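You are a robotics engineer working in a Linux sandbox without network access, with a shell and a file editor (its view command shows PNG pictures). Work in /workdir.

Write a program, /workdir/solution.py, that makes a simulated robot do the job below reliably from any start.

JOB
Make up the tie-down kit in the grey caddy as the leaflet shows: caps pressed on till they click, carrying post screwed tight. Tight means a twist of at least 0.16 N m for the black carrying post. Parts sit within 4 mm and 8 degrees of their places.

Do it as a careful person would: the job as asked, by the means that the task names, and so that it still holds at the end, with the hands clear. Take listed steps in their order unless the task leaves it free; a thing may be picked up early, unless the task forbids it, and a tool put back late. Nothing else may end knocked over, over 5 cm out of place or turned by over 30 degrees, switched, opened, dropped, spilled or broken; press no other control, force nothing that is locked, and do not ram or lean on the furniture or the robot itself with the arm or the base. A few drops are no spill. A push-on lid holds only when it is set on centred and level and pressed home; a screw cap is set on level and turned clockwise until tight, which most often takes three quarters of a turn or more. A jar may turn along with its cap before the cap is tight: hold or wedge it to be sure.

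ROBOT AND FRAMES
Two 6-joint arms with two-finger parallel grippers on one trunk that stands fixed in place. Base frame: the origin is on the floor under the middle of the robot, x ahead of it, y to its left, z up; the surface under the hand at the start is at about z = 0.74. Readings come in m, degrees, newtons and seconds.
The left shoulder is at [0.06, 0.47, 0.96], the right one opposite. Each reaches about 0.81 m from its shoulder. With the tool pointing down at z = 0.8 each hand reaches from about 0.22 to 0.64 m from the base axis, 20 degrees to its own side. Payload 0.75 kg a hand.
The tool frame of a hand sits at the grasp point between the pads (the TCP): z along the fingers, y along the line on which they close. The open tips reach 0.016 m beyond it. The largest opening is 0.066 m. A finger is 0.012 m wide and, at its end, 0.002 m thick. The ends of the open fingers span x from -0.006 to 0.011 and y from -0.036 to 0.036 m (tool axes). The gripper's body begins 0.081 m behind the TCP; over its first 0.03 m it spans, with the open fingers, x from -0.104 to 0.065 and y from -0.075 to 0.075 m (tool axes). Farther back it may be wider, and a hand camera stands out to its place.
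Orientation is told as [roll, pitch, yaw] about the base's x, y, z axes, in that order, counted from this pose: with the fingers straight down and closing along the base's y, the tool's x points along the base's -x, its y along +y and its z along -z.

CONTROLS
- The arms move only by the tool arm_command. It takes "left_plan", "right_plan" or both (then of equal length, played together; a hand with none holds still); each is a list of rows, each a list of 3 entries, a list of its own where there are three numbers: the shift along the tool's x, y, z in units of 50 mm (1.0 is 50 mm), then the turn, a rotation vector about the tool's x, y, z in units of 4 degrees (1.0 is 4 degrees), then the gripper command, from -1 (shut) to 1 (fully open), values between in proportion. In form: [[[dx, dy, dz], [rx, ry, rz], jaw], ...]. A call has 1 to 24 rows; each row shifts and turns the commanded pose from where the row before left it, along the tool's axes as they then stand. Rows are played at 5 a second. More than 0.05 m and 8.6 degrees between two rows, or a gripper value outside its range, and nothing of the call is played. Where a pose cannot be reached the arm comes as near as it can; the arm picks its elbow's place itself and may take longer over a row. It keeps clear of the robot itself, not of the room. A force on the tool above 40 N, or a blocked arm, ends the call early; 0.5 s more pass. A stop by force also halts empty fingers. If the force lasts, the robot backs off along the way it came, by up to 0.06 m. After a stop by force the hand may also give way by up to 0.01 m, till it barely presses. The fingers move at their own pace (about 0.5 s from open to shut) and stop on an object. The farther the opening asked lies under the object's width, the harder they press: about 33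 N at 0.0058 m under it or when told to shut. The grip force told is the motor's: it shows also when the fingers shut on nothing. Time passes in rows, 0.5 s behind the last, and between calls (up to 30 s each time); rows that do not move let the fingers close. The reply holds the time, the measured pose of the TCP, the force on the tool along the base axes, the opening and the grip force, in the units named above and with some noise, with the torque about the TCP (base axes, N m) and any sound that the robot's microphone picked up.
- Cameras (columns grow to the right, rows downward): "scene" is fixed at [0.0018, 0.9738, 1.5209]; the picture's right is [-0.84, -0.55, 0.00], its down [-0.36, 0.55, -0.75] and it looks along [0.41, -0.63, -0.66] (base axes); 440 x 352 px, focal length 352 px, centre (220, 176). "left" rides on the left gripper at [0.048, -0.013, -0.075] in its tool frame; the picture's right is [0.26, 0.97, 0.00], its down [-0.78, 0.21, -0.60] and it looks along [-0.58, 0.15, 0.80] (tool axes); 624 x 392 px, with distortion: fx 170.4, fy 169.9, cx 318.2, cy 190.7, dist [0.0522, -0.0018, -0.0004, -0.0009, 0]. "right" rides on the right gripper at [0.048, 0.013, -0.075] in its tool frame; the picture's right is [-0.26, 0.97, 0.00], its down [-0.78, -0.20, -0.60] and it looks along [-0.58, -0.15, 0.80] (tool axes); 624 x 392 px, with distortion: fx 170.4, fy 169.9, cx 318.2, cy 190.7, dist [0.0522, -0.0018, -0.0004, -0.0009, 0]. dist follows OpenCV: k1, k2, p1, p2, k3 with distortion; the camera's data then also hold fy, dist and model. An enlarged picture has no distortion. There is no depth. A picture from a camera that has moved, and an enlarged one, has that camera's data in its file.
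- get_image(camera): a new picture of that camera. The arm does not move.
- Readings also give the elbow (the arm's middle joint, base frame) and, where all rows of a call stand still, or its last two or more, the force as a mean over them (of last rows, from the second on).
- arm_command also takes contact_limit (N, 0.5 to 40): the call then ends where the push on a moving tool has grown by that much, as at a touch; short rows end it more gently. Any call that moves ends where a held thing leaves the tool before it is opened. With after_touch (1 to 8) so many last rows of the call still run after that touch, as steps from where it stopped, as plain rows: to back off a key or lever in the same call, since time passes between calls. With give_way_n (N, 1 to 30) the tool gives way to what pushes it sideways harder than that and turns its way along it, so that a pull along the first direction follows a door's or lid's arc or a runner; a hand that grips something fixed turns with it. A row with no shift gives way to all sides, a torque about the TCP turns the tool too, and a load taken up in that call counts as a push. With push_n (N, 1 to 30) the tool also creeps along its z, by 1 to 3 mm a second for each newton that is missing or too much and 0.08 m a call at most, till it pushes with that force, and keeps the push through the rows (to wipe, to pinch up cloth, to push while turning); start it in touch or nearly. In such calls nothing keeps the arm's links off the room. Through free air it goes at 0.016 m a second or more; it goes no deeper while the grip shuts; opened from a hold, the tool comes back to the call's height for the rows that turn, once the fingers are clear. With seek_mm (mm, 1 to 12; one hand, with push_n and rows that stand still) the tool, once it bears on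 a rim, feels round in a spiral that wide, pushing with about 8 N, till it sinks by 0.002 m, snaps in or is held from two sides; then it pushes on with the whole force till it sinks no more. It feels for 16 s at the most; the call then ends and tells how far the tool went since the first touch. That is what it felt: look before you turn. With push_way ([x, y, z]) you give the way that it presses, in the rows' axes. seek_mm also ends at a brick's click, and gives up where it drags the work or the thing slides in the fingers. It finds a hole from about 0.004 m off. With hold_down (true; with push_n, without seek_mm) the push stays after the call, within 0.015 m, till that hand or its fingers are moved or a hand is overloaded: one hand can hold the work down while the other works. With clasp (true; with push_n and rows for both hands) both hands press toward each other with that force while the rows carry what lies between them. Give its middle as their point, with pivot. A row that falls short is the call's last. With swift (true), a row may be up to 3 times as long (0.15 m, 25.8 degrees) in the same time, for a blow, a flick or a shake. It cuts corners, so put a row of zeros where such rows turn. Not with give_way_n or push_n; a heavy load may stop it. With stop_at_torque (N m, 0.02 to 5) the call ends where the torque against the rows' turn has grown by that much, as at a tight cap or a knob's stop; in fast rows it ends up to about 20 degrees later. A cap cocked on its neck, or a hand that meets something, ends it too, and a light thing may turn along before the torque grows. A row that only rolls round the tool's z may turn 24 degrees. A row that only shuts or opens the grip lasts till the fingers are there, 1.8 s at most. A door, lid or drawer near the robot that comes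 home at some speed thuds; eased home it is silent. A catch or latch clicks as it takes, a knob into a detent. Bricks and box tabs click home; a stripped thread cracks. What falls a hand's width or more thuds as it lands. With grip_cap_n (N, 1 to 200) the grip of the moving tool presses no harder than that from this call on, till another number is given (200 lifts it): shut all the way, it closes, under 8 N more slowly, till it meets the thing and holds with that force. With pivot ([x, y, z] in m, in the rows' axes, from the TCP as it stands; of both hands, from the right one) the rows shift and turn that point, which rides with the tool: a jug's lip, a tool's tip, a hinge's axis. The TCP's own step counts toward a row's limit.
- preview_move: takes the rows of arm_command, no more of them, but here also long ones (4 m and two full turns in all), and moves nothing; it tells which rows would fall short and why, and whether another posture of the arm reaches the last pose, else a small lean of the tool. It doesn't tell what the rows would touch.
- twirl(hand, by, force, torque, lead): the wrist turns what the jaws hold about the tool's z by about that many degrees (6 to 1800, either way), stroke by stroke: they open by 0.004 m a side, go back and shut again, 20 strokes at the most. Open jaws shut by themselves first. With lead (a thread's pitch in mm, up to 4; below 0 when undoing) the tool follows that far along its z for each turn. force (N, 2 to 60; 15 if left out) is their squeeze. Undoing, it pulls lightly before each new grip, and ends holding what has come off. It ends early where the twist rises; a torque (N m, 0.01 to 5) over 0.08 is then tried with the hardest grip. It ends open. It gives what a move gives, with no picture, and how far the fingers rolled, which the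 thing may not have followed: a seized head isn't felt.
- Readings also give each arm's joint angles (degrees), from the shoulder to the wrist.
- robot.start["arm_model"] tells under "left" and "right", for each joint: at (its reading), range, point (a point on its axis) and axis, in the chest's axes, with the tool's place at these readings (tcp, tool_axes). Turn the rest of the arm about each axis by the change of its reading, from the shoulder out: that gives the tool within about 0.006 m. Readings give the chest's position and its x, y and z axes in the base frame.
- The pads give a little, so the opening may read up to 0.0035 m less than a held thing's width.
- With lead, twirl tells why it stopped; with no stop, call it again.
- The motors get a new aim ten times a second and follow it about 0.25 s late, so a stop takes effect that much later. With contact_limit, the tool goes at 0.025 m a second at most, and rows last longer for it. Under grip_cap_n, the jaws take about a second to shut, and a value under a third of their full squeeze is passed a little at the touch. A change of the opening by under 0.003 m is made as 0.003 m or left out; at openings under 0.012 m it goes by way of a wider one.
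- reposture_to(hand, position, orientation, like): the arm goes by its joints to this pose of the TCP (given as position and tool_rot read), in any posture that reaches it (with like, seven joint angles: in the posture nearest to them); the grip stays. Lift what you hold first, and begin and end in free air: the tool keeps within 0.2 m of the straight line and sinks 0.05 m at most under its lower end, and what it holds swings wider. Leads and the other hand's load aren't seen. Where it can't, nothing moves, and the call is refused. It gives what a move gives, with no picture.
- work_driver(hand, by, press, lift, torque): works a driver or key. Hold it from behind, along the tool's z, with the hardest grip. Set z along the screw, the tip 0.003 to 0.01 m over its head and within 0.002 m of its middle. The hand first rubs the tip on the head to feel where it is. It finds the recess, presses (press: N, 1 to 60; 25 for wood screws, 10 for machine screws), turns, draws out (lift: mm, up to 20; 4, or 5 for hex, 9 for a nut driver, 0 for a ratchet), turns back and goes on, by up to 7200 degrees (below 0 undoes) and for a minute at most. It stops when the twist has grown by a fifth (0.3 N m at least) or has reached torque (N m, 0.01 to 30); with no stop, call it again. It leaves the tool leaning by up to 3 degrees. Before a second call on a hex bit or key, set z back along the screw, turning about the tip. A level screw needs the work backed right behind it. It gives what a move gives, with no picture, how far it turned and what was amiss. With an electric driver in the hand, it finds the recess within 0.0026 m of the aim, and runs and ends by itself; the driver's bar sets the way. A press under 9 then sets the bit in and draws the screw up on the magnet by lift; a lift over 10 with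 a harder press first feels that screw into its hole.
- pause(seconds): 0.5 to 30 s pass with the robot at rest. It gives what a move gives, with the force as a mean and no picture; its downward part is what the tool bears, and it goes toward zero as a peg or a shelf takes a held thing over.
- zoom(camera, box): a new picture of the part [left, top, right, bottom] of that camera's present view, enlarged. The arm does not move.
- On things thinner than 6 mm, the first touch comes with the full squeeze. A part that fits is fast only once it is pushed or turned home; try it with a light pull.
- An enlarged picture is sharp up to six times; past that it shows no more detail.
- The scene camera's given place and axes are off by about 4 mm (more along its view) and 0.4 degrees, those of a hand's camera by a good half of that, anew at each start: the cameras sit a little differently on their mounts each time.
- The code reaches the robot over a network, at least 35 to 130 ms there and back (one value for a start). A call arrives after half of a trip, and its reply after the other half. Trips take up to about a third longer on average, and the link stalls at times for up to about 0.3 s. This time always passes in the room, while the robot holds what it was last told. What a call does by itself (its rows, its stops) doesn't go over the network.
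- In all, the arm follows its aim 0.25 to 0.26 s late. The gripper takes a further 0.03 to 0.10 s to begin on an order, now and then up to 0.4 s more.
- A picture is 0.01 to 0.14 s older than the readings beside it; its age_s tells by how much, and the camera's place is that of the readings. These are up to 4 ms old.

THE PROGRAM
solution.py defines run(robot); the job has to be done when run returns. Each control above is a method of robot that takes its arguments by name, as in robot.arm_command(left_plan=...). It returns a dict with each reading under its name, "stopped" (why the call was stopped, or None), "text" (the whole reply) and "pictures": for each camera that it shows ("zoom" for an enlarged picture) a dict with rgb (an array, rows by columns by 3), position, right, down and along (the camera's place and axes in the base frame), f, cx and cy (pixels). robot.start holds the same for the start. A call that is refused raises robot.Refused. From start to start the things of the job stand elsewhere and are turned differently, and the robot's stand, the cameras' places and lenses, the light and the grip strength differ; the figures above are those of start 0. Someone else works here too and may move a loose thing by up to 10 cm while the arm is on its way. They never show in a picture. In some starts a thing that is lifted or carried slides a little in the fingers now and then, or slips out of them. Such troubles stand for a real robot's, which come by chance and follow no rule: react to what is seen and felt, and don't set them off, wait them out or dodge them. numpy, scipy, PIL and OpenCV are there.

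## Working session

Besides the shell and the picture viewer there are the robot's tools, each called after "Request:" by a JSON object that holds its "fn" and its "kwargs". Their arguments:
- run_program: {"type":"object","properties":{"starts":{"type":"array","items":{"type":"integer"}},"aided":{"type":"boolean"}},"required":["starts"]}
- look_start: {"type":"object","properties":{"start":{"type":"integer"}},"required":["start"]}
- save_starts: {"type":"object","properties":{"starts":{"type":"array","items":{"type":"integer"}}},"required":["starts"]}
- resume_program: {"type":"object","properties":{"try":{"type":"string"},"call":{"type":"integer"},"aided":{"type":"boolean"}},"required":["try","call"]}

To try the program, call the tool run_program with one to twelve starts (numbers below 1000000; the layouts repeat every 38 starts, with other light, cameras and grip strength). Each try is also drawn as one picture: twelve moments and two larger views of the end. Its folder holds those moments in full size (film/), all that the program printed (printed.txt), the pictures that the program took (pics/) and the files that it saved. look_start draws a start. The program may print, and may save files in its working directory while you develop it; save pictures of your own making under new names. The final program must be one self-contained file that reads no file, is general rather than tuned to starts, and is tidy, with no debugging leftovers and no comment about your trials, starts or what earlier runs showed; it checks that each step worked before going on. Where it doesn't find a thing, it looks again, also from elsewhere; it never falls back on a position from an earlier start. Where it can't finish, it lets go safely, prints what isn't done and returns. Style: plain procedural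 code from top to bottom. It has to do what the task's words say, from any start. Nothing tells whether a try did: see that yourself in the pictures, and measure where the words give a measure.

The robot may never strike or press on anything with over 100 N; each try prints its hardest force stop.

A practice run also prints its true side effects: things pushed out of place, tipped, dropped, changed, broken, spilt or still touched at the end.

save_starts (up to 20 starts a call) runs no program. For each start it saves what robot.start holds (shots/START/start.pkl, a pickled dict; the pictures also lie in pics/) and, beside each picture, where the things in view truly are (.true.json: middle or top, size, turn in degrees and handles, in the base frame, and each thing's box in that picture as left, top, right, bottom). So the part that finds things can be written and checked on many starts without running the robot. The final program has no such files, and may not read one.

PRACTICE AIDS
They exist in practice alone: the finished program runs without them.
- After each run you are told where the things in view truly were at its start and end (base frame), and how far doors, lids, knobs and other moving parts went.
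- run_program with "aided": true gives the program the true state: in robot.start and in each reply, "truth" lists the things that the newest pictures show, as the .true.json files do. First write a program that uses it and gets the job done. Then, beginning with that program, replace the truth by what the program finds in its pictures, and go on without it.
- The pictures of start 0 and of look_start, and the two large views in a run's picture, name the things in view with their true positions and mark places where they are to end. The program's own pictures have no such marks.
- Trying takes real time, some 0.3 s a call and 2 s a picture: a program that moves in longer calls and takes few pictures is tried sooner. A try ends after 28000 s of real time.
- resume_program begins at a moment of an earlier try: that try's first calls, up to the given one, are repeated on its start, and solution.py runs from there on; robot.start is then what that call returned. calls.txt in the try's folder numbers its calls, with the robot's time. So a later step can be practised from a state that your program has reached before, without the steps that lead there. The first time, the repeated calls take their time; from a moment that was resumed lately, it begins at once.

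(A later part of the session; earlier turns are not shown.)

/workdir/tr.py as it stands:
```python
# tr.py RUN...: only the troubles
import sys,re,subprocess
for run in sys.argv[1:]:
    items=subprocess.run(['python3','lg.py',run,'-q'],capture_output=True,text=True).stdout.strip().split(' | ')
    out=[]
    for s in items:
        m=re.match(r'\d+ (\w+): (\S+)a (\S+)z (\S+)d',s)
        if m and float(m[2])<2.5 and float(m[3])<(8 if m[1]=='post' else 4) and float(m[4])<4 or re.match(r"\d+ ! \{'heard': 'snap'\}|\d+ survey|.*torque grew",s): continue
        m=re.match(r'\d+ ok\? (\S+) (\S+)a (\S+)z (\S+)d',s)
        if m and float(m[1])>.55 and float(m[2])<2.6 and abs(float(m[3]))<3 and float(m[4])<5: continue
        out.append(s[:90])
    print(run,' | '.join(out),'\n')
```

Request:
{"fn": "run_program", "kwargs": {"starts": [45,52,64,97,101,90,91,113,77,88], "aided": true}}

```text
start 45: the program ran to its end; ended at 1564 s after 955 calls; force stops 0; side effects: none; picture: runs/026_start45/film.png
truly, at the start (base frame, m): grey strap caddy middle [0.496, 0.286, 0.775], turned 89.0 degrees; black corner guard middle [0.355, 0.786, 0.762], turned -82.0 degrees; blue strap coil middle [0.324, 0.624, 0.752], turned -155.0 degrees; red strap hook middle [0.462, 0.045, 0.744], turned -95.0 degrees; cam buckle middle [0.412, -0.069, 0.747], turned -23.0 degrees; black corner guard middle [0.714, 0.546, 0.762], turned -94.0 degrees; blue strap coil middle [0.583, 0.504, 0.752], turned -99.0 degrees; red strap hook middle [0.371, -0.221, 0.744], turned 53.0 degrees; cam buckle middle [0.265, 0.016, 0.747], turned 78.0 degrees; black corner guard middle [0.422, 0.624, 0.762], turned 108.0 degrees; yellow strap coil middle [0.619, 0.749, 0.752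], turned -180.0 degrees; red strap hook middle [0.554, 0.003, 0.744], turned -86.0 degrees; cam buckle middle [0.253, -0.077, 0.747], turned -3.0 degrees; black corner guard middle [0.279, 0.244, 0.762], turned -138.0 degrees; yellow strap coil middle [0.517, 0.595, 0.752], turned -102.0 degrees; red strap hook middle [0.522, -0.152, 0.744], turned 106.0 degrees
truly, at the end (base frame, m): grey strap caddy middle [0.505, 0.282, 0.775], turned 86.0 degrees; black corner guard middle [0.569, 0.143, 0.77], turned 86.0 degrees; blue strap coil middle [0.512, 0.376, 0.76], turned 157.0 degrees; red strap hook middle [0.44, 0.231, 0.752], turned 86.0 degrees; cam buckle middle [0.568, 0.302, 0.755], turned 86.0 degrees; black corner guard middle [0.588, 0.41, 0.77], turned 176.0 degrees; blue strap coil middle [0.498, 0.186, 0.76], turned -133.0 degrees; red strap hook middle [0.446, 0.339, 0.752], turned 86.0 degrees; cam buckle middle [0.561, 0.198, 0.755], turned 85.0 degrees; black corner guard middle [0.44, 0.421, 0.77], turned -94.0 degrees; yellow strap coil middle [0.512, 0.377, 0.785], turned 161.0 degrees; red strap hook middle [0.447, 0.339, 0.76], turned 85.0 degrees; cam buckle middle [0.565, 0.25, 0.755], turned 86.0 degrees; black corner guard middle [0.421, 0.153, 0.77], turned -4.0 degrees; yellow strap coil middle [0.498, 0.187, 0.785], turned -148.0 degrees; red strap hook middle [0.44, 0.231, 0.76], turned 85.0 degrees
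seated 19 real s 2197 #955 1564s The kit is made up.

start 52: the program ran to its end; ended at 1426 s after 897 calls; force stops 0; side effects: none; picture: runs/026_start52/film.png
truly, at the start (base frame, m): grey strap caddy middle [0.46, 0.304, 0.775], turned 180.0 degrees; black corner guard middle [0.464, 0.589, 0.762], turned 45.0 degrees; blue strap coil middle [0.53, 0.796, 0.752], turned -91.0 degrees; red strap hook middle [0.432, 0.122, 0.744], turned -164.0 degrees; cam buckle middle [0.309, 0.139, 0.747], turned -179.0 degrees; black corner guard middle [0.283, 0.619, 0.762], turned 107.0 degrees; blue strap coil middle [0.493, 0.475, 0.752], turned -46.0 degrees; red strap hook middle [0.463, 0.016, 0.744], turned -79.0 degrees; cam buckle middle [0.412, -0.186, 0.747], turned 173.0 degrees; black corner guard middle [0.421, 0.884, 0.762], turned -119.0 degrees; yellow strap coil middle [0.604, 0.514, 0.752], turned -2.0 degrees; red strap hook middle [0.559, 0.078, 0.744], turned 122.0 degrees; cam buckle middle [0.341, -0.113, 0.747], turned -55.0 degrees; black corner guard middle [0.308, 0.484, 0.762], turned 9.0 degrees; yellow strap coil middle [0.416, 0.711, 0.752], turned 82.0 degrees; red strap hook middle [0.58, -0.138, 0.744], turned 100.0 degrees
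truly, at the end (base frame, m): grey strap caddy middle [0.463, 0.3, 0.775], turned 179.0 degrees; black corner guard middle [0.328, 0.228, 0.77], turned -1.0 degrees; blue strap coil middle [0.369, 0.303, 0.76], turned 164.0 degrees; red strap hook middle [0.518, 0.237, 0.752], turned 180.0 degrees; cam buckle middle [0.543, 0.36, 0.755], turned 179.0 degrees; black corner guard middle [0.596, 0.224, 0.77], turned 89.0 degrees; blue strap coil middle [0.557, 0.298, 0.76], turned -63.0 degrees; red strap hook middle [0.41, 0.239, 0.752], turned 179.0 degrees; cam buckle middle [0.387, 0.363, 0.755], turned 179.0 degrees; black corner guard middle [0.33, 0.376, 0.77], turned -91.0 degrees; yellow strap coil middle [0.369, 0.302, 0.785], turned -47.0 degrees; red strap hook middle [0.518, 0.237, 0.76], turned 178.0 degrees; cam buckle middle [0.489, 0.361, 0.755], turned 179.0 degrees; black corner guard middle [0.599, 0.371, 0.77], turned 179.0 degrees; yellow strap coil middle [0.559, 0.299, 0.785], turned 35.0 degrees; red strap hook middle [0.41, 0.239, 0.76], turned 178.0 degrees
seated 19 real s 1928 #897 1426s The kit is made up.

start 64: the program ran to its end; ended at 1308 s after 819 calls; force stops 0; side effects: none; picture: runs/026_start64/film.png
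truly, at the start (base frame, m): grey strap caddy middle [0.377, 0.186, 0.775], turned 92.0 degrees; black corner guard middle [0.526, 0.684, 0.762], turned -5.0 degrees; blue strap coil middle [0.575, 0.382, 0.752], turned -81.0 degrees; red strap hook middle [0.57, 0.22, 0.744], turned 72.0 degrees; cam buckle middle [0.466, -0.023, 0.747], turned 92.0 degrees; black corner guard middle [0.451, 0.588, 0.762], turned -92.0 degrees; blue strap coil middle [0.623, 0.524, 0.752], turned 58.0 degrees; red strap hook middle [0.439, -0.148, 0.744], turned -99.0 degrees; cam buckle middle [0.247, -0.051, 0.747], turned 47.0 degrees; black corner guard middle [0.529, 0.492, 0.762], turned 165.0 degrees; yellow strap coil middle [0.344, 0.739, 0.752], turned -7.0 degrees; red strap hook middle [0.381, -0.319, 0.744], turned -163.0 degrees; cam buckle middle [0.362, -0.098, 0.747], turned 83.0 degrees; black corner guard middle [0.279, 0.586, 0.762], turned -30.0 degrees; yellow strap coil middle [0.367, 0.528, 0.752], turned -94.0 degrees; red strap hook middle [0.587, 0.066, 0.744], turned 49.0 degrees
truly, at the end (base frame, m): grey strap caddy middle [0.38, 0.182, 0.775], turned 93.0 degrees; black corner guard middle [0.46, 0.051, 0.77], turned 93.0 degrees; blue strap coil middle [0.384, 0.087, 0.76], turned -124.0 degrees; red strap hook middle [0.321, 0.125, 0.752], turned 92.0 degrees; cam buckle middle [0.44, 0.212, 0.755], turned 93.0 degrees; black corner guard middle [0.312, 0.045, 0.77], turned 3.0 degrees; blue strap coil middle [0.375, 0.277, 0.76], turned 17.0 degrees; red strap hook middle [0.316, 0.232, 0.752], turned 92.0 degrees; cam buckle middle [0.443, 0.16, 0.755], turned 92.0 degrees; black corner guard middle [0.3, 0.313, 0.77], turned -87.0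 degrees; yellow strap coil middle [0.377, 0.277, 0.785], turned -80.0 degrees; red strap hook middle [0.32, 0.124, 0.76], turned 93.0 degrees; cam buckle middle [0.439, 0.263, 0.755], turned 92.0 degrees; black corner guard middle [0.448, 0.319, 0.77], turned -177.0 degrees; yellow strap coil middle [0.384, 0.088, 0.785], turned -149.0 degrees; red strap hook middle [0.316, 0.232, 0.76], turned 92.0 degrees
seated 19 real s 1853 #819 1308s The kit is made up.

start 97: the program ran to its end; ended at 2022 s after 1305 calls; force stops 0; side effects: none; picture: runs/026_start97/film.png
truly, at the start (base frame, m): grey strap caddy middle [0.546, 0.093, 0.775], turned -80.0 degrees; black corner guard middle [0.342, 0.333, 0.762], turned 95.0 degrees; blue strap coil middle [0.492, 0.345, 0.752], turned -164.0 degrees; red strap hook middle [0.508, -0.432, 0.744], turned 160.0 degrees; cam buckle middle [0.452, -0.212, 0.747], turned 74.0 degrees; black corner guard middle [0.48, 0.646, 0.762], turned -20.0 degrees; blue strap coil middle [0.569, 0.349, 0.752], turned -85.0 degrees; red strap hook middle [0.536, -0.297, 0.744], turned -98.0 degrees; cam buckle middle [0.623, -0.227, 0.747], turned 179.0 degrees; black corner guard middle [0.553, 0.51, 0.762], turned 109.0 degrees; yellow strap coil middle [0.677, 0.396, 0.752], turned -133.0 degrees; red strap hook middle [0.587, -0.144, 0.744], turned -21.0 degrees; cam buckle middle [0.346, -0.262, 0.747], turned -111.0 degrees; black corner guard middle [0.377, 0.512, 0.762], turned 178.0 degrees; yellow strap coil middle [0.478, 0.431, 0.752], turned -86.0 degrees; red strap hook middle [0.641, -0.327, 0.744], turned -61.0 degrees
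truly, at the end (base frame, m): grey strap caddy middle [0.457, 0.112, 0.775], turned -79.0 degrees; black corner guard middle [0.41, -0.033, 0.77], turned 11.0 degrees; blue strap coil middle [0.474, 0.019, 0.76], turned 165.0 degrees; red strap hook middle [0.508, 0.177, 0.752], turned -79.0 degrees; cam buckle middle [0.401, 0.074, 0.755], turned -79.0 degrees; black corner guard middle [0.359, 0.23, 0.77], turned -80.0 degrees; blue strap coil middle [0.44, 0.206, 0.76], turned -109.0 degrees; red strap hook middle [0.527, 0.072, 0.752], turned -80.0 degrees; cam buckle middle [0.411, 0.023, 0.755], turned -79.0 degrees; black corner guard middle [0.554, -0.006, 0.77], turned 101.0 degrees; yellow strap coil middle [0.474, 0.018, 0.785], turned -168.0 degrees; red strap hook middle [0.528, 0.072, 0.76], turned -80.0 degrees; cam buckle middle [0.392, 0.125, 0.755], turned -79.0 degrees; black corner guard middle [0.505, 0.258, 0.77], turned -169.0 degrees; yellow strap coil middle [0.44, 0.206, 0.785], turned -120.0 degrees; red strap hook middle [0.507, 0.178, 0.76], turned -79.0 degrees
seated 18 real s 1881 #1301 2022s Not done: post

start 101: the program ran to its end; ended at 1730 s after 1014 calls; force stops 0; side effects: none; picture: runs/026_start101/film.png
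truly, at the start (base frame, m): grey strap caddy middle [0.503, 0.04, 0.775], turned -91.0 degrees; black corner guard middle [0.423, 0.265, 0.762], turned 142.0 degrees; blue strap coil middle [0.56, 0.293, 0.752], turned -2.0 degrees; red strap hook middle [0.506, -0.473, 0.744], turned -148.0 degrees; cam buckle middle [0.301, -0.292, 0.747], turned 163.0 degrees; black corner guard middle [0.243, 0.393, 0.762], turned 121.0 degrees; blue strap coil middle [0.334, 0.336, 0.752], turned -83.0 degrees; red strap hook middle [0.394, -0.271, 0.744], turned -62.0 degrees; cam buckle middle [0.607, -0.206, 0.747], turned 59.0 degrees; black corner guard middle [0.533, 0.551, 0.762], turned 27.0 degrees; yellow strap coil middle [0.63, 0.469, 0.752], turned -136.0 degrees; red strap hook middle [0.524, -0.198, 0.744], turned 104.0 degrees; cam buckle middle [0.307, -0.002, 0.747], turned -137.0 degrees; black corner guard middle [0.369, 0.545, 0.762], turned -39.0 degrees; yellow strap coil middle [0.375, 0.417, 0.752], turned -80.0 degrees; red strap hook middle [0.572, -0.344, 0.744], turned -63.0 degrees
truly, at the end (base frame, m): grey strap caddy middle [0.45, 0.053, 0.775], turned -101.0 degrees; black corner guard middle [0.402, 0.198, 0.77], turned -101.0 degrees; blue strap coil middle [0.432, -0.039, 0.76], turned -31.0 degrees; red strap hook middle [0.521, 0.094, 0.752], turned -101.0 degrees; cam buckle middle [0.394, 0.09, 0.755], turned -101.0 degrees; black corner guard middle [0.548, 0.17, 0.77], turned 169.0 degrees; blue strap coil middle [0.467, 0.147, 0.76], turned -91.0 degrees; red strap hook middle [0.5, -0.011, 0.752], turned -101.0 degrees; cam buckle middle [0.375, -0.011, 0.755], turned -101.0 degrees; black corner guard middle [0.497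, -0.093, 0.77], turned 79.0 degrees; yellow strap coil middle [0.469, 0.146, 0.785], turned -178.0 degrees; red strap hook middle [0.52, 0.095, 0.76], turned -101.0 degrees; cam buckle middle [0.404, 0.142, 0.755], turned -101.0 degrees; black corner guard middle [0.352, -0.065, 0.77], turned -11.0 degrees; yellow strap coil middle [0.432, -0.039, 0.785], turned -76.0 degrees; red strap hook middle [0.5, -0.011, 0.76], turned -102.0 degrees
seated 19 real s 2282 #1014 1730s The kit is made up.

start 90: the program ran to its end; ended at 1305 s after 792 calls; force stops 0; side effects: none; picture: runs/026_start90/film.png
truly, at the start (base frame, m): grey strap caddy middle [0.46, 0.304, 0.775], turned 180.0 degrees; black corner guard middle [0.464, 0.589, 0.762], turned 45.0 degrees; blue strap coil middle [0.53, 0.796, 0.752], turned -91.0 degrees; red strap hook middle [0.432, 0.122, 0.744], turned -164.0 degrees; cam buckle middle [0.309, 0.139, 0.747], turned -179.0 degrees; black corner guard middle [0.283, 0.619, 0.762], turned 107.0 degrees; blue strap coil middle [0.493, 0.475, 0.752], turned -46.0 degrees; red strap hook middle [0.463, 0.016, 0.744], turned -79.0 degrees; cam buckle middle [0.412, -0.186, 0.747], turned 173.0 degrees; black corner guard middle [0.421, 0.884, 0.762], turned -119.0 degrees; yellow strap coil middle [0.604, 0.514, 0.752], turned -2.0 degrees; red strap hook middle [0.559, 0.078, 0.744], turned 122.0 degrees; cam buckle middle [0.341, -0.113, 0.747], turned -55.0 degrees; black corner guard middle [0.308, 0.484, 0.762], turned 9.0 degrees; yellow strap coil middle [0.416, 0.711, 0.752], turned 82.0 degrees; red strap hook middle [0.58, -0.138, 0.744], turned 100.0 degrees
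truly, at the end (base frame, m): grey strap caddy middle [0.466, 0.3, 0.775], turned 179.0 degrees; black corner guard middle [0.33, 0.228, 0.77], turned -1.0 degrees; blue strap coil middle [0.371, 0.302, 0.76], turned 178.0 degrees; red strap hook middle [0.519, 0.238, 0.752], turned 179.0 degrees; cam buckle middle [0.544, 0.362, 0.755], turned 179.0 degrees; black corner guard middle [0.332, 0.376, 0.77], turned -91.0 degrees; blue strap coil middle [0.561, 0.299, 0.76], turned -60.0 degrees; red strap hook middle [0.411, 0.239, 0.752], turned 180.0 degrees; cam buckle middle [0.389, 0.363, 0.755], turned 179.0 degrees; black corner guard middle [0.602, 0.372, 0.77], turned 179.0 degrees; yellow strap coil middle [0.371, 0.301, 0.785], turned -33.0 degrees; red strap hook middle [0.52, 0.238, 0.76], turned 179.0 degrees; cam buckle middle [0.441, 0.362, 0.755], turned 179.0 degrees; black corner guard middle [0.599, 0.224, 0.77], turned 89.0 degrees; yellow strap coil middle [0.561, 0.3, 0.785], turned 35.0 degrees; red strap hook middle [0.411, 0.239, 0.76], turned 179.0 degrees
seated 19 real s 1849 #792 1305s The kit is made up.

start 91: the program ran to its end; ended at 1312 s after 824 calls; force stops 0; side effects: none; picture: runs/026_start91/film.png
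truly, at the start (base frame, m): grey strap caddy middle [0.431, 0.341, 0.775], turned -94.0 degrees; black corner guard middle [0.447, 0.841, 0.762], turned 39.0 degrees; blue strap coil middle [0.32, 0.774, 0.752], turned 155.0 degrees; red strap hook middle [0.474, 0.098, 0.744], turned -123.0 degrees; cam buckle middle [0.578, 0.181, 0.747], turned -178.0 degrees; black corner guard middle [0.489, 0.672, 0.762], turned 12.0 degrees; blue strap coil middle [0.72, 0.653, 0.752], turned 47.0 degrees; red strap hook middle [0.42, -0.153, 0.744], turned -89.0 degrees; cam buckle middle [0.603, -0.043, 0.747], turned 86.0 degrees; black corner guard middle [0.278, 0.851, 0.762], turned -106.0 degrees; yellow strap coil middle [0.273, 0.562, 0.752], turned 180.0 degrees; red strap hook middle [0.508, -0.083, 0.744], turned 174.0 degrees; cam buckle middle [0.382, 0.074, 0.747], turned -104.0 degrees; black corner guard middle [0.491, 0.768, 0.762], turned 156.0 degrees; yellow strap coil middle [0.521, 0.553, 0.752], turned -99.0 degrees; red strap hook middle [0.569, 0.077, 0.744], turned 108.0 degrees
truly, at the end (base frame, m): grey strap caddy middle [0.435, 0.34, 0.775], turned -97.0 degrees; black corner guard middle [0.492, 0.198, 0.77], turned 83.0 degrees; blue strap coil middle [0.447, 0.433, 0.76], turned 104.0 degrees; red strap hook middle [0.503, 0.386, 0.752], turned -97.0 degrees; cam buckle middle [0.377, 0.374, 0.755], turned -96.0 degrees; black corner guard middle [0.378, 0.483, 0.77], turned -97.0 degrees; blue strap coil middle [0.423, 0.246, 0.76], turned 38.0 degrees; red strap hook middle [0.49, 0.279, 0.752], turned -98.0 degrees; cam buckle middle [0.363, 0.269, 0.755], turned -96.0 degrees; black corner guard middle [0.525, 0.464, 0.77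], turned 173.0 degrees; yellow strap coil middle [0.446, 0.435, 0.785], turned 144.0 degrees; red strap hook middle [0.49, 0.28, 0.76], turned -97.0 degrees; cam buckle middle [0.384, 0.426, 0.755], turned -97.0 degrees; black corner guard middle [0.345, 0.216, 0.77], turned -7.0 degrees; yellow strap coil middle [0.422, 0.246, 0.785], turned -137.0 degrees; red strap hook middle [0.503, 0.386, 0.76], turned -97.0 degrees
seated 19 real s 1769 #824 1312s The kit is made up.

start 113: the program ran to its end; ended at 1443 s after 830 calls; force stops 0; side effects: none; picture: runs/026_start113/film.png
truly, at the start (base frame, m): grey strap caddy middle [0.528, 0.32, 0.775], turned -91.0 degrees; black corner guard middle [0.488, 0.55, 0.762], turned 98.0 degrees; blue strap coil middle [0.468, 0.828, 0.752], turned 116.0 degrees; red strap hook middle [0.503, 0.028, 0.744], turned -73.0 degrees; cam buckle middle [0.613, 0.044, 0.747], turned 93.0 degrees; black corner guard middle [0.495, 0.658, 0.762], turned 92.0 degrees; blue strap coil middle [0.39, 0.718, 0.752], turned -124.0 degrees; red strap hook middle [0.309, 0.212, 0.744], turned 64.0 degrees; cam buckle middle [0.666, 0.115, 0.747], turned -98.0 degrees; black corner guard middle [0.575, 0.671, 0.762], turned 19.0 degrees; yellow strap coil middle [0.627, 0.557, 0.752], turned -156.0 degrees; red strap hook middle [0.566, -0.195, 0.744], turned 30.0 degrees; cam buckle middle [0.316, -0.24, 0.747], turned -143.0 degrees; black corner guard middle [0.701, 0.668, 0.762], turned -126.0 degrees; yellow strap coil middle [0.338, 0.808, 0.752], turned -142.0 degrees; red strap hook middle [0.475, -0.073, 0.744], turned -171.0 degrees
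truly, at the end (base frame, m): grey strap caddy middle [0.534, 0.318, 0.775], turned -92.0 degrees; black corner guard middle [0.464, 0.456, 0.77], turned -92.0 degrees; blue strap coil middle [0.53, 0.224, 0.76], turned 41.0 degrees; red strap hook middle [0.594, 0.263, 0.752], turned -92.0 degrees; cam buckle middle [0.468, 0.243, 0.755], turned -92.0 degrees; black corner guard middle [0.613, 0.45, 0.77], turned 178.0 degrees; blue strap coil middle [0.537, 0.414, 0.76], turned -174.0 degrees; red strap hook middle [0.597, 0.372, 0.752], turned -92.0 degrees; cam buckle middle [0.47, 0.296, 0.755], turned -92.0 degrees; black corner guard middle [0.602, 0.182, 0.77], turned 87.0 degrees; yellow strap coil middle [0.53, 0.224, 0.785], turned 159.0 degrees; red strap hook middle [0.598, 0.371, 0.76], turned -92.0 degrees; cam buckle middle [0.472, 0.347, 0.755], turned -91.0 degrees; black corner guard middle [0.455, 0.187, 0.77], turned -2.0 degrees; yellow strap coil middle [0.537, 0.413, 0.785], turned 155.0 degrees; red strap hook middle [0.593, 0.263, 0.76], turned -93.0 degrees
seated 19 real s 1992 #830 1443s The kit is made up.

start 77: the program ran to its end; ended at 1451 s after 851 calls; force stops 0; side effects: none; picture: runs/026_start77/film.png
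truly, at the start (base frame, m): grey strap caddy middle [0.46, 0.2, 0.775], turned -90.0 degrees; black corner guard middle [0.508, 0.7, 0.762], turned -78.0 degrees; blue strap coil middle [0.374, 0.586, 0.752], turned 153.0 degrees; red strap hook middle [0.519, -0.047, 0.744], turned 88.0 degrees; cam buckle middle [0.373, -0.027, 0.747], turned -73.0 degrees; black corner guard middle [0.287, 0.299, 0.762], turned 145.0 degrees; blue strap coil middle [0.641, 0.507, 0.752], turned 140.0 degrees; red strap hook middle [0.416, -0.29, 0.744], turned -31.0 degrees; cam buckle middle [0.439, -0.004, 0.747], turned -167.0 degrees; black corner guard middle [0.276, 0.378, 0.762], turned 96.0 degrees; yellow strap coil middle [0.375, 0.499, 0.752], turned 105.0 degrees; red strap hook middle [0.618, -0.009, 0.744], turned -77.0 degrees; cam buckle middle [0.284, 0.199, 0.747], turned 15.0 degrees; black corner guard middle [0.502, 0.604, 0.762], turned 25.0 degrees; yellow strap coil middle [0.483, 0.439, 0.752], turned -80.0 degrees; red strap hook middle [0.603, -0.194, 0.744], turned -83.0 degrees
truly, at the end (base frame, m): grey strap caddy middle [0.466, 0.195, 0.775], turned -92.0 degrees; black corner guard middle [0.544, 0.328, 0.77], turned 178.0 degrees; blue strap coil middle [0.469, 0.289, 0.76], turned 107.0 degrees; red strap hook middle [0.527, 0.14, 0.752], turned -92.0 degrees; cam buckle middle [0.404, 0.223, 0.755], turned -92.0 degrees; black corner guard middle [0.387, 0.064, 0.77], turned -2.0 degrees; blue strap coil middle [0.463, 0.101, 0.76], turned 95.0 degrees; red strap hook middle [0.529, 0.247, 0.752], turned -92.0 degrees; cam buckle middle [0.402, 0.17, 0.755], turned -92.0 degrees; black corner guard middle [0.396, 0.332, 0.77],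 turned -92.0 degrees; yellow strap coil middle [0.469, 0.29, 0.785], turned 72.0 degrees; red strap hook middle [0.526, 0.14, 0.76], turned -94.0 degrees; cam buckle middle [0.407, 0.275, 0.755], turned -92.0 degrees; black corner guard middle [0.536, 0.058, 0.77], turned 88.0 degrees; yellow strap coil middle [0.463, 0.1, 0.785], turned -126.0 degrees; red strap hook middle [0.529, 0.248, 0.76], turned -92.0 degrees
seated 19 real s 2015 #851 1451s The kit is made up.

start 88: the program ran to its end; ended at 1516 s after 930 calls; force stops 0; side effects: none; picture: runs/026_start88/film.png
truly, at the start (base frame, m): grey strap caddy middle [0.51, 0.2, 0.775], turned -90.0 degrees; black corner guard middle [0.698, 0.665, 0.762], turned 9.0 degrees; blue strap coil middle [0.563, 0.498, 0.752], turned -68.0 degrees; red strap hook middle [0.409, -0.326, 0.744], turned -108.0 degrees; cam buckle middle [0.459, -0.039, 0.747], turned -111.0 degrees; black corner guard middle [0.31, 0.718, 0.762], turned 105.0 degrees; blue strap coil middle [0.74, 0.453, 0.752], turned -94.0 degrees; red strap hook middle [0.541, -0.287, 0.744], turned 49.0 degrees; cam buckle middle [0.301, 0.113, 0.747], turned -37.0 degrees; black corner guard middle [0.335, 0.517, 0.762], turned 13.0 degrees; yellow strap coil middle [0.504, 0.413, 0.752], turned 93.0 degrees; red strap hook middle [0.641, -0.067, 0.744], turned -56.0 degrees; cam buckle middle [0.358, -0.001, 0.747], turned -69.0 degrees; black corner guard middle [0.445, 0.523, 0.762], turned -52.0 degrees; yellow strap coil middle [0.467, 0.697, 0.752], turned 166.0 degrees; red strap hook middle [0.636, -0.186, 0.744], turned 16.0 degrees
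truly, at the end (base frame, m): grey strap caddy middle [0.516, 0.195, 0.775], turned -91.0 degrees; black corner guard middle [0.444, 0.332, 0.77], turned -91.0 degrees; blue strap coil middle [0.518, 0.291, 0.76], turned -89.0 degrees; red strap hook middle [0.579, 0.248, 0.752], turned -91.0 degrees; cam buckle middle [0.454, 0.171, 0.755], turned -91.0 degrees; black corner guard middle [0.592, 0.328, 0.77], turned 179.0 degrees; blue strap coil middle [0.513, 0.101, 0.76], turned -113.0 degrees; red strap hook middle [0.576, 0.141, 0.752], turned -92.0 degrees; cam buckle middle [0.454, 0.223, 0.755], turned -92.0 degrees; black corner guard middle [0.438, 0.063, 0.77], turned -2.0 degrees; yellow strap coil middle [0.518, 0.291, 0.785], turned 85.0 degrees; red strap hook middle [0.576, 0.14, 0.76], turned -92.0 degrees; cam buckle middle [0.456, 0.275, 0.755], turned -92.0 degrees; black corner guard middle [0.586, 0.06, 0.77], turned 89.0 degrees; yellow strap coil middle [0.512, 0.1, 0.785], turned 88.0 degrees; red strap hook middle [0.579, 0.248, 0.76], turned -91.0 degrees
seated 19 real s 2050 #930 1516s The kit is made up.
```

```bash
cd /workdir; python3 tr.py 026_start45 026_start52 026_start64 026_start97 026_start101 026_start90 026_start91 026_start113 026_start77 026_start88 | cut -c1-1800; ls runs/026_start97 | head -20; ls runs/026_start97/film
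```

```text
026_start45 352 ! {'stopped in row 4 (left hand)': 'the held thing left the tool | 353 left arm was stopped in row 4 (left hand): the held thing left the tool | 368 stray? hook 0.81 [314 1.5 743] lean 1 out [([313, -0.002 744], 116, 0)] | 373 ok? 0.86 0.8a -6.5z 1.0d | 378 grip missed the hook | 437 hook: 2.0a -10z 4.9d | 441 ok? 0.51 1.8a 4.8z 6.9d | 441 hook doesn't sit on its seat | 463 ok? 0.48 1.6a -1.9z 4.8d | 463 stray? hook 0.52 [439 344 767] lean 15 in [([435 339 752], 89, 0)] | 736 guard: 3.2a 13z 0.9d | 746 guard: 1.9a 13z 0.4d | 757 guard: 8.6a 15z 6.5d | 797 ok? 0.97 0.8a -3.4z 0.8d | 955 The kit is made up. 

026_start52 134 buckle: 3.0a 1.7z 0.8d | 423 blue: 3.6a 1.4z 0.3d | 451 blue: 2.6a 52z 0.7d | 540 ok? 0.80 0.2a 3.0z 0.8d | 628 guard isn't where it was | 669 ok? 0.97 1.2a -3.0z 1.5d | 722 guard: 11a 11z 28d | 725 guard can't be brought to its seat as it is held | 770 guard: 4.6a 12z 17d | 785 ok? 0.92 1.2a -3.7z 1.2d | 897 The kit is made up. 

026_start64 127 buckle: 1.9a 2.2z 8.3d | 524 ok? 0.82 0.5a 3.5z 0.3d | 581 guard: 7.5a 11z 1.3d | 594 guard: 10a 13z 16d | 606 guard: 1.7a 12z 9.3d | 619 guard: 1.3a 15z 0.3d | 631 guard: 2.6a 16z 0.2d | 819 The kit is made up. 

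026_start97 485 blue isn't where it was | 594 ok? 0.92 0.6a 3.5z 0.1d | 640 ok? 0.93 0.5a 3.3z 0.2d | 735 guard: 3.5a 7.9z 21d | 753 guard isn't where it was | 788 guard: 0.9a 4.2z 1.7d | 803 grip missed the post | 817 stray? post 0.74 [329 -87 758] lean 90 out [] | 819 ! reposture_to {'stopped (left hand)': "the arm was blocked (hand on the robot's body) | 821 post isn't where it was | 836 stray? post 0.75 [330 -86 758] lean 90 out [] | 838 ! reposture_to {'stopped (left hand)': "the arm was blocked (hand on the robot's body) | 840 post isn't where it was | 855 stray? post 0.76 [330 -86 758] lean 90 out [] | 857 ! reposture_to {'stopped (left hand)': "the arm was blocked (hand on the robot's body) | 859 post isn't where it was | 874 stray? post 0.76 [330 -88 758] lean 90 out [] | 876 ! reposture_to {'stopped (left hand)': "the arm was blocked (hand on the robot's body) | 886 grip missed the post | 900 stray? post 0.77 [330 -86 758] lean 90 out [] | 902 ! reposture_to {'stopped (left hand)': "the arm was blocked (hand on the robot's body) | 913 grip missed the post | 927 stray? post 0.75 [330 -88 758] lean 90 out [] | 929 ! reposture_to {'stopped (left hand)': "the arm was blocked (hand on the robot's body) | 940 grip missed the post | 954 stray? post 0.75 [329 -86 758] lean 90 out [] | 956 ! reposture_to {'stopped (left hand)': "the arm was blocked (hand on the robot's body) | 966 grip missed the post | 981 stray? post 0.74 [330 -87 758] lean 90 out [] | 983 ! reposture_to {'stopped (left hand)': "the arm was blocked (hand on the robot's body) | 985 post isn't where it was | 1000 stray? post 0.75 [330 -86 758] lean 90 out [] | 1068 stray? post 0.77 [329 -88 758] lean 90 out [] | 1068 stray? post 0.65 [329 -87 758] lean 90 out [] | 1079 ! reposture_to {'stopped (left ha

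026_start101 138 ! {'stopped in row 10 (left hand)': 'the held thing left the tool | 139 left arm was stopped in row 10 (left hand): the held thing left the tool | 154 stray? buckle 0.81 [276 59 754] lean 30 out [([281 064 747], -117, 0)] | 154 stray? buckle 0.49 [149 -77 747 ] lean 1 out [] | 154 stray? buckle 0.69 [231 -94 747 ] lean 1 out [] | 166 grip missed the buckle | 181 stray? buckle 0.85 [261 72 754] lean 30 out [([263 075 747], -117, 0)] | 181 stray? buckle 0.57 [349 -31 767] lean 60 in [] | 229 buckle isn't where it was | 359 buckle: 1.7a 4.7z 3.6d | 363 ok? 0.80 3.1a -1.0z 0.7d | 442 ! {'stopped in row 20 (right hand)': 'the held thing left the tool | 443 right arm was stopped in row 20 (right hand): the held thing left the tool | 458 stray? hook 0.73 [275 -112 743] lean 1 out [([281, -0.108 744], 141, 0)] | 530 blue: 2.6a -0.1z 0.1d | 633 ok? 0.87 0.2a 3.1z 0.6d | 677 ok? 0.91 0.5a 3.6z 0.7d | 730 guard: 0.4a 12z 1.8d | 741 guard: 5.2a 8.9z 12d | 752 guard: 2.1a 9.9z 0.9d | 780 guard: 2.6a 13z 0.4d | 790 guard: 1.2a 16z 0.5d | 850 ok? 0.94 0.7a -3.2z 0.9d | 885 ! {'stopped in row 9 (right hand)': 'the held thing left the tool | 886 right arm was stopped in row 9 (right hand): the held thing left the tool | 901 stray? post 0.71 [297 -126 758] lean 90 out [] | 1014 The kit is made up. 

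026_start90 178 buckle: 2.5a 0.9z 1.0d | 260 buckle isn't where it was | 275 stray? buckle 0.83 [278 158 747 ] lean 1 out [([28 157 747], 170, 0)] | 295 buckle: 1.4a 5.4z 1.3d | 531 ok? 0.91 0.3a 3.4z 0.2d | 573 ok? 0.85 0.2a 3.3z 0.2d | 792 The kit is made up. 

026_start91 226 buckle: 2.8a 2.1z 3.2d | 531 ok? 0.83 0.2a 3.2z 0.4d | 567 ok? 0.85 0.2a 3.1z 0.5d | 603 guard: 1.3a 4.0z 0.5d | 627 guard: 1.5a 4.2z 0.5d | 653 ok? 0.87 1.3a -4.6z 2.3d | 674 guard: 0.7a 5.6z 0.2d | 685 post isn't where it was | 824 The kit is made up. 

026_start113 136 buckle: 0.1a 1.5z 6.9d | 223 buckle: 0.8a 1.2z 6.4d | 248 ! {'the left wrist leant on something, up to 9 N': ''} | 249 ! {'the left wrist leant on something, up to 8 N': ''} | 250 ! {'the left wrist leant on something, up to 8 N': ''} | 251 ! {'the left wrist leant on something, up to 8 N': ''} | 274 ok? 0.79 3.2a -1.1z 2.1d | 533 ok? 0.85 0.3a 3.1z 0.4d | 569 ok? 0.83 0.2a 3.1z 0.5d | 690 guard: 3.4a 5.7z 2.4d | 694 ok? 0.83 0.9a -3.1z 0.7d | 830 The kit is made up. 

026_start77 132 buckle: 4.1a 13z 1.1d | 198 buckle: 5.3a 0.5z 2.1d | 360 grip missed the hook | 375 stray? hook 0.68 [605 -195 743] lean 1 out [([603, -0.194 744], -83, 0)] | 572 ok? 0.68 0.5a 4.3z 0.7d | 851 The kit is made up. 

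026_start88 146 ! {'stopped in row 4 (left hand)': 'the held thing left the tool | 147 left arm was stopped in row 4 (left hand): the held thing left the tool | 162 stray? buckle 0.79 [297 117 747 ] lean 1 out [([3 114 747], -38, 0)] | 213 buckle: 1.7a 4.3z 0.4d | 616 ok? 0.88 0.6a 3.2z 0.8d | 693 no way to take the guard to its place | 930 The kit is made up. 

L.pkl
calls.txt
film
film.png
map1068.png
map112.png
map1173.png
map1277.png
out.txt
pics
printed.txt
solution.py
00_0s.png
01_51s.png
02_101s.png
03_191s.png
04_304s.png
05_474s.png
06_734s.png
07_910s.png
08_1119s.png
09_1377s.png
10_1694s.png
11_2022s.png
```

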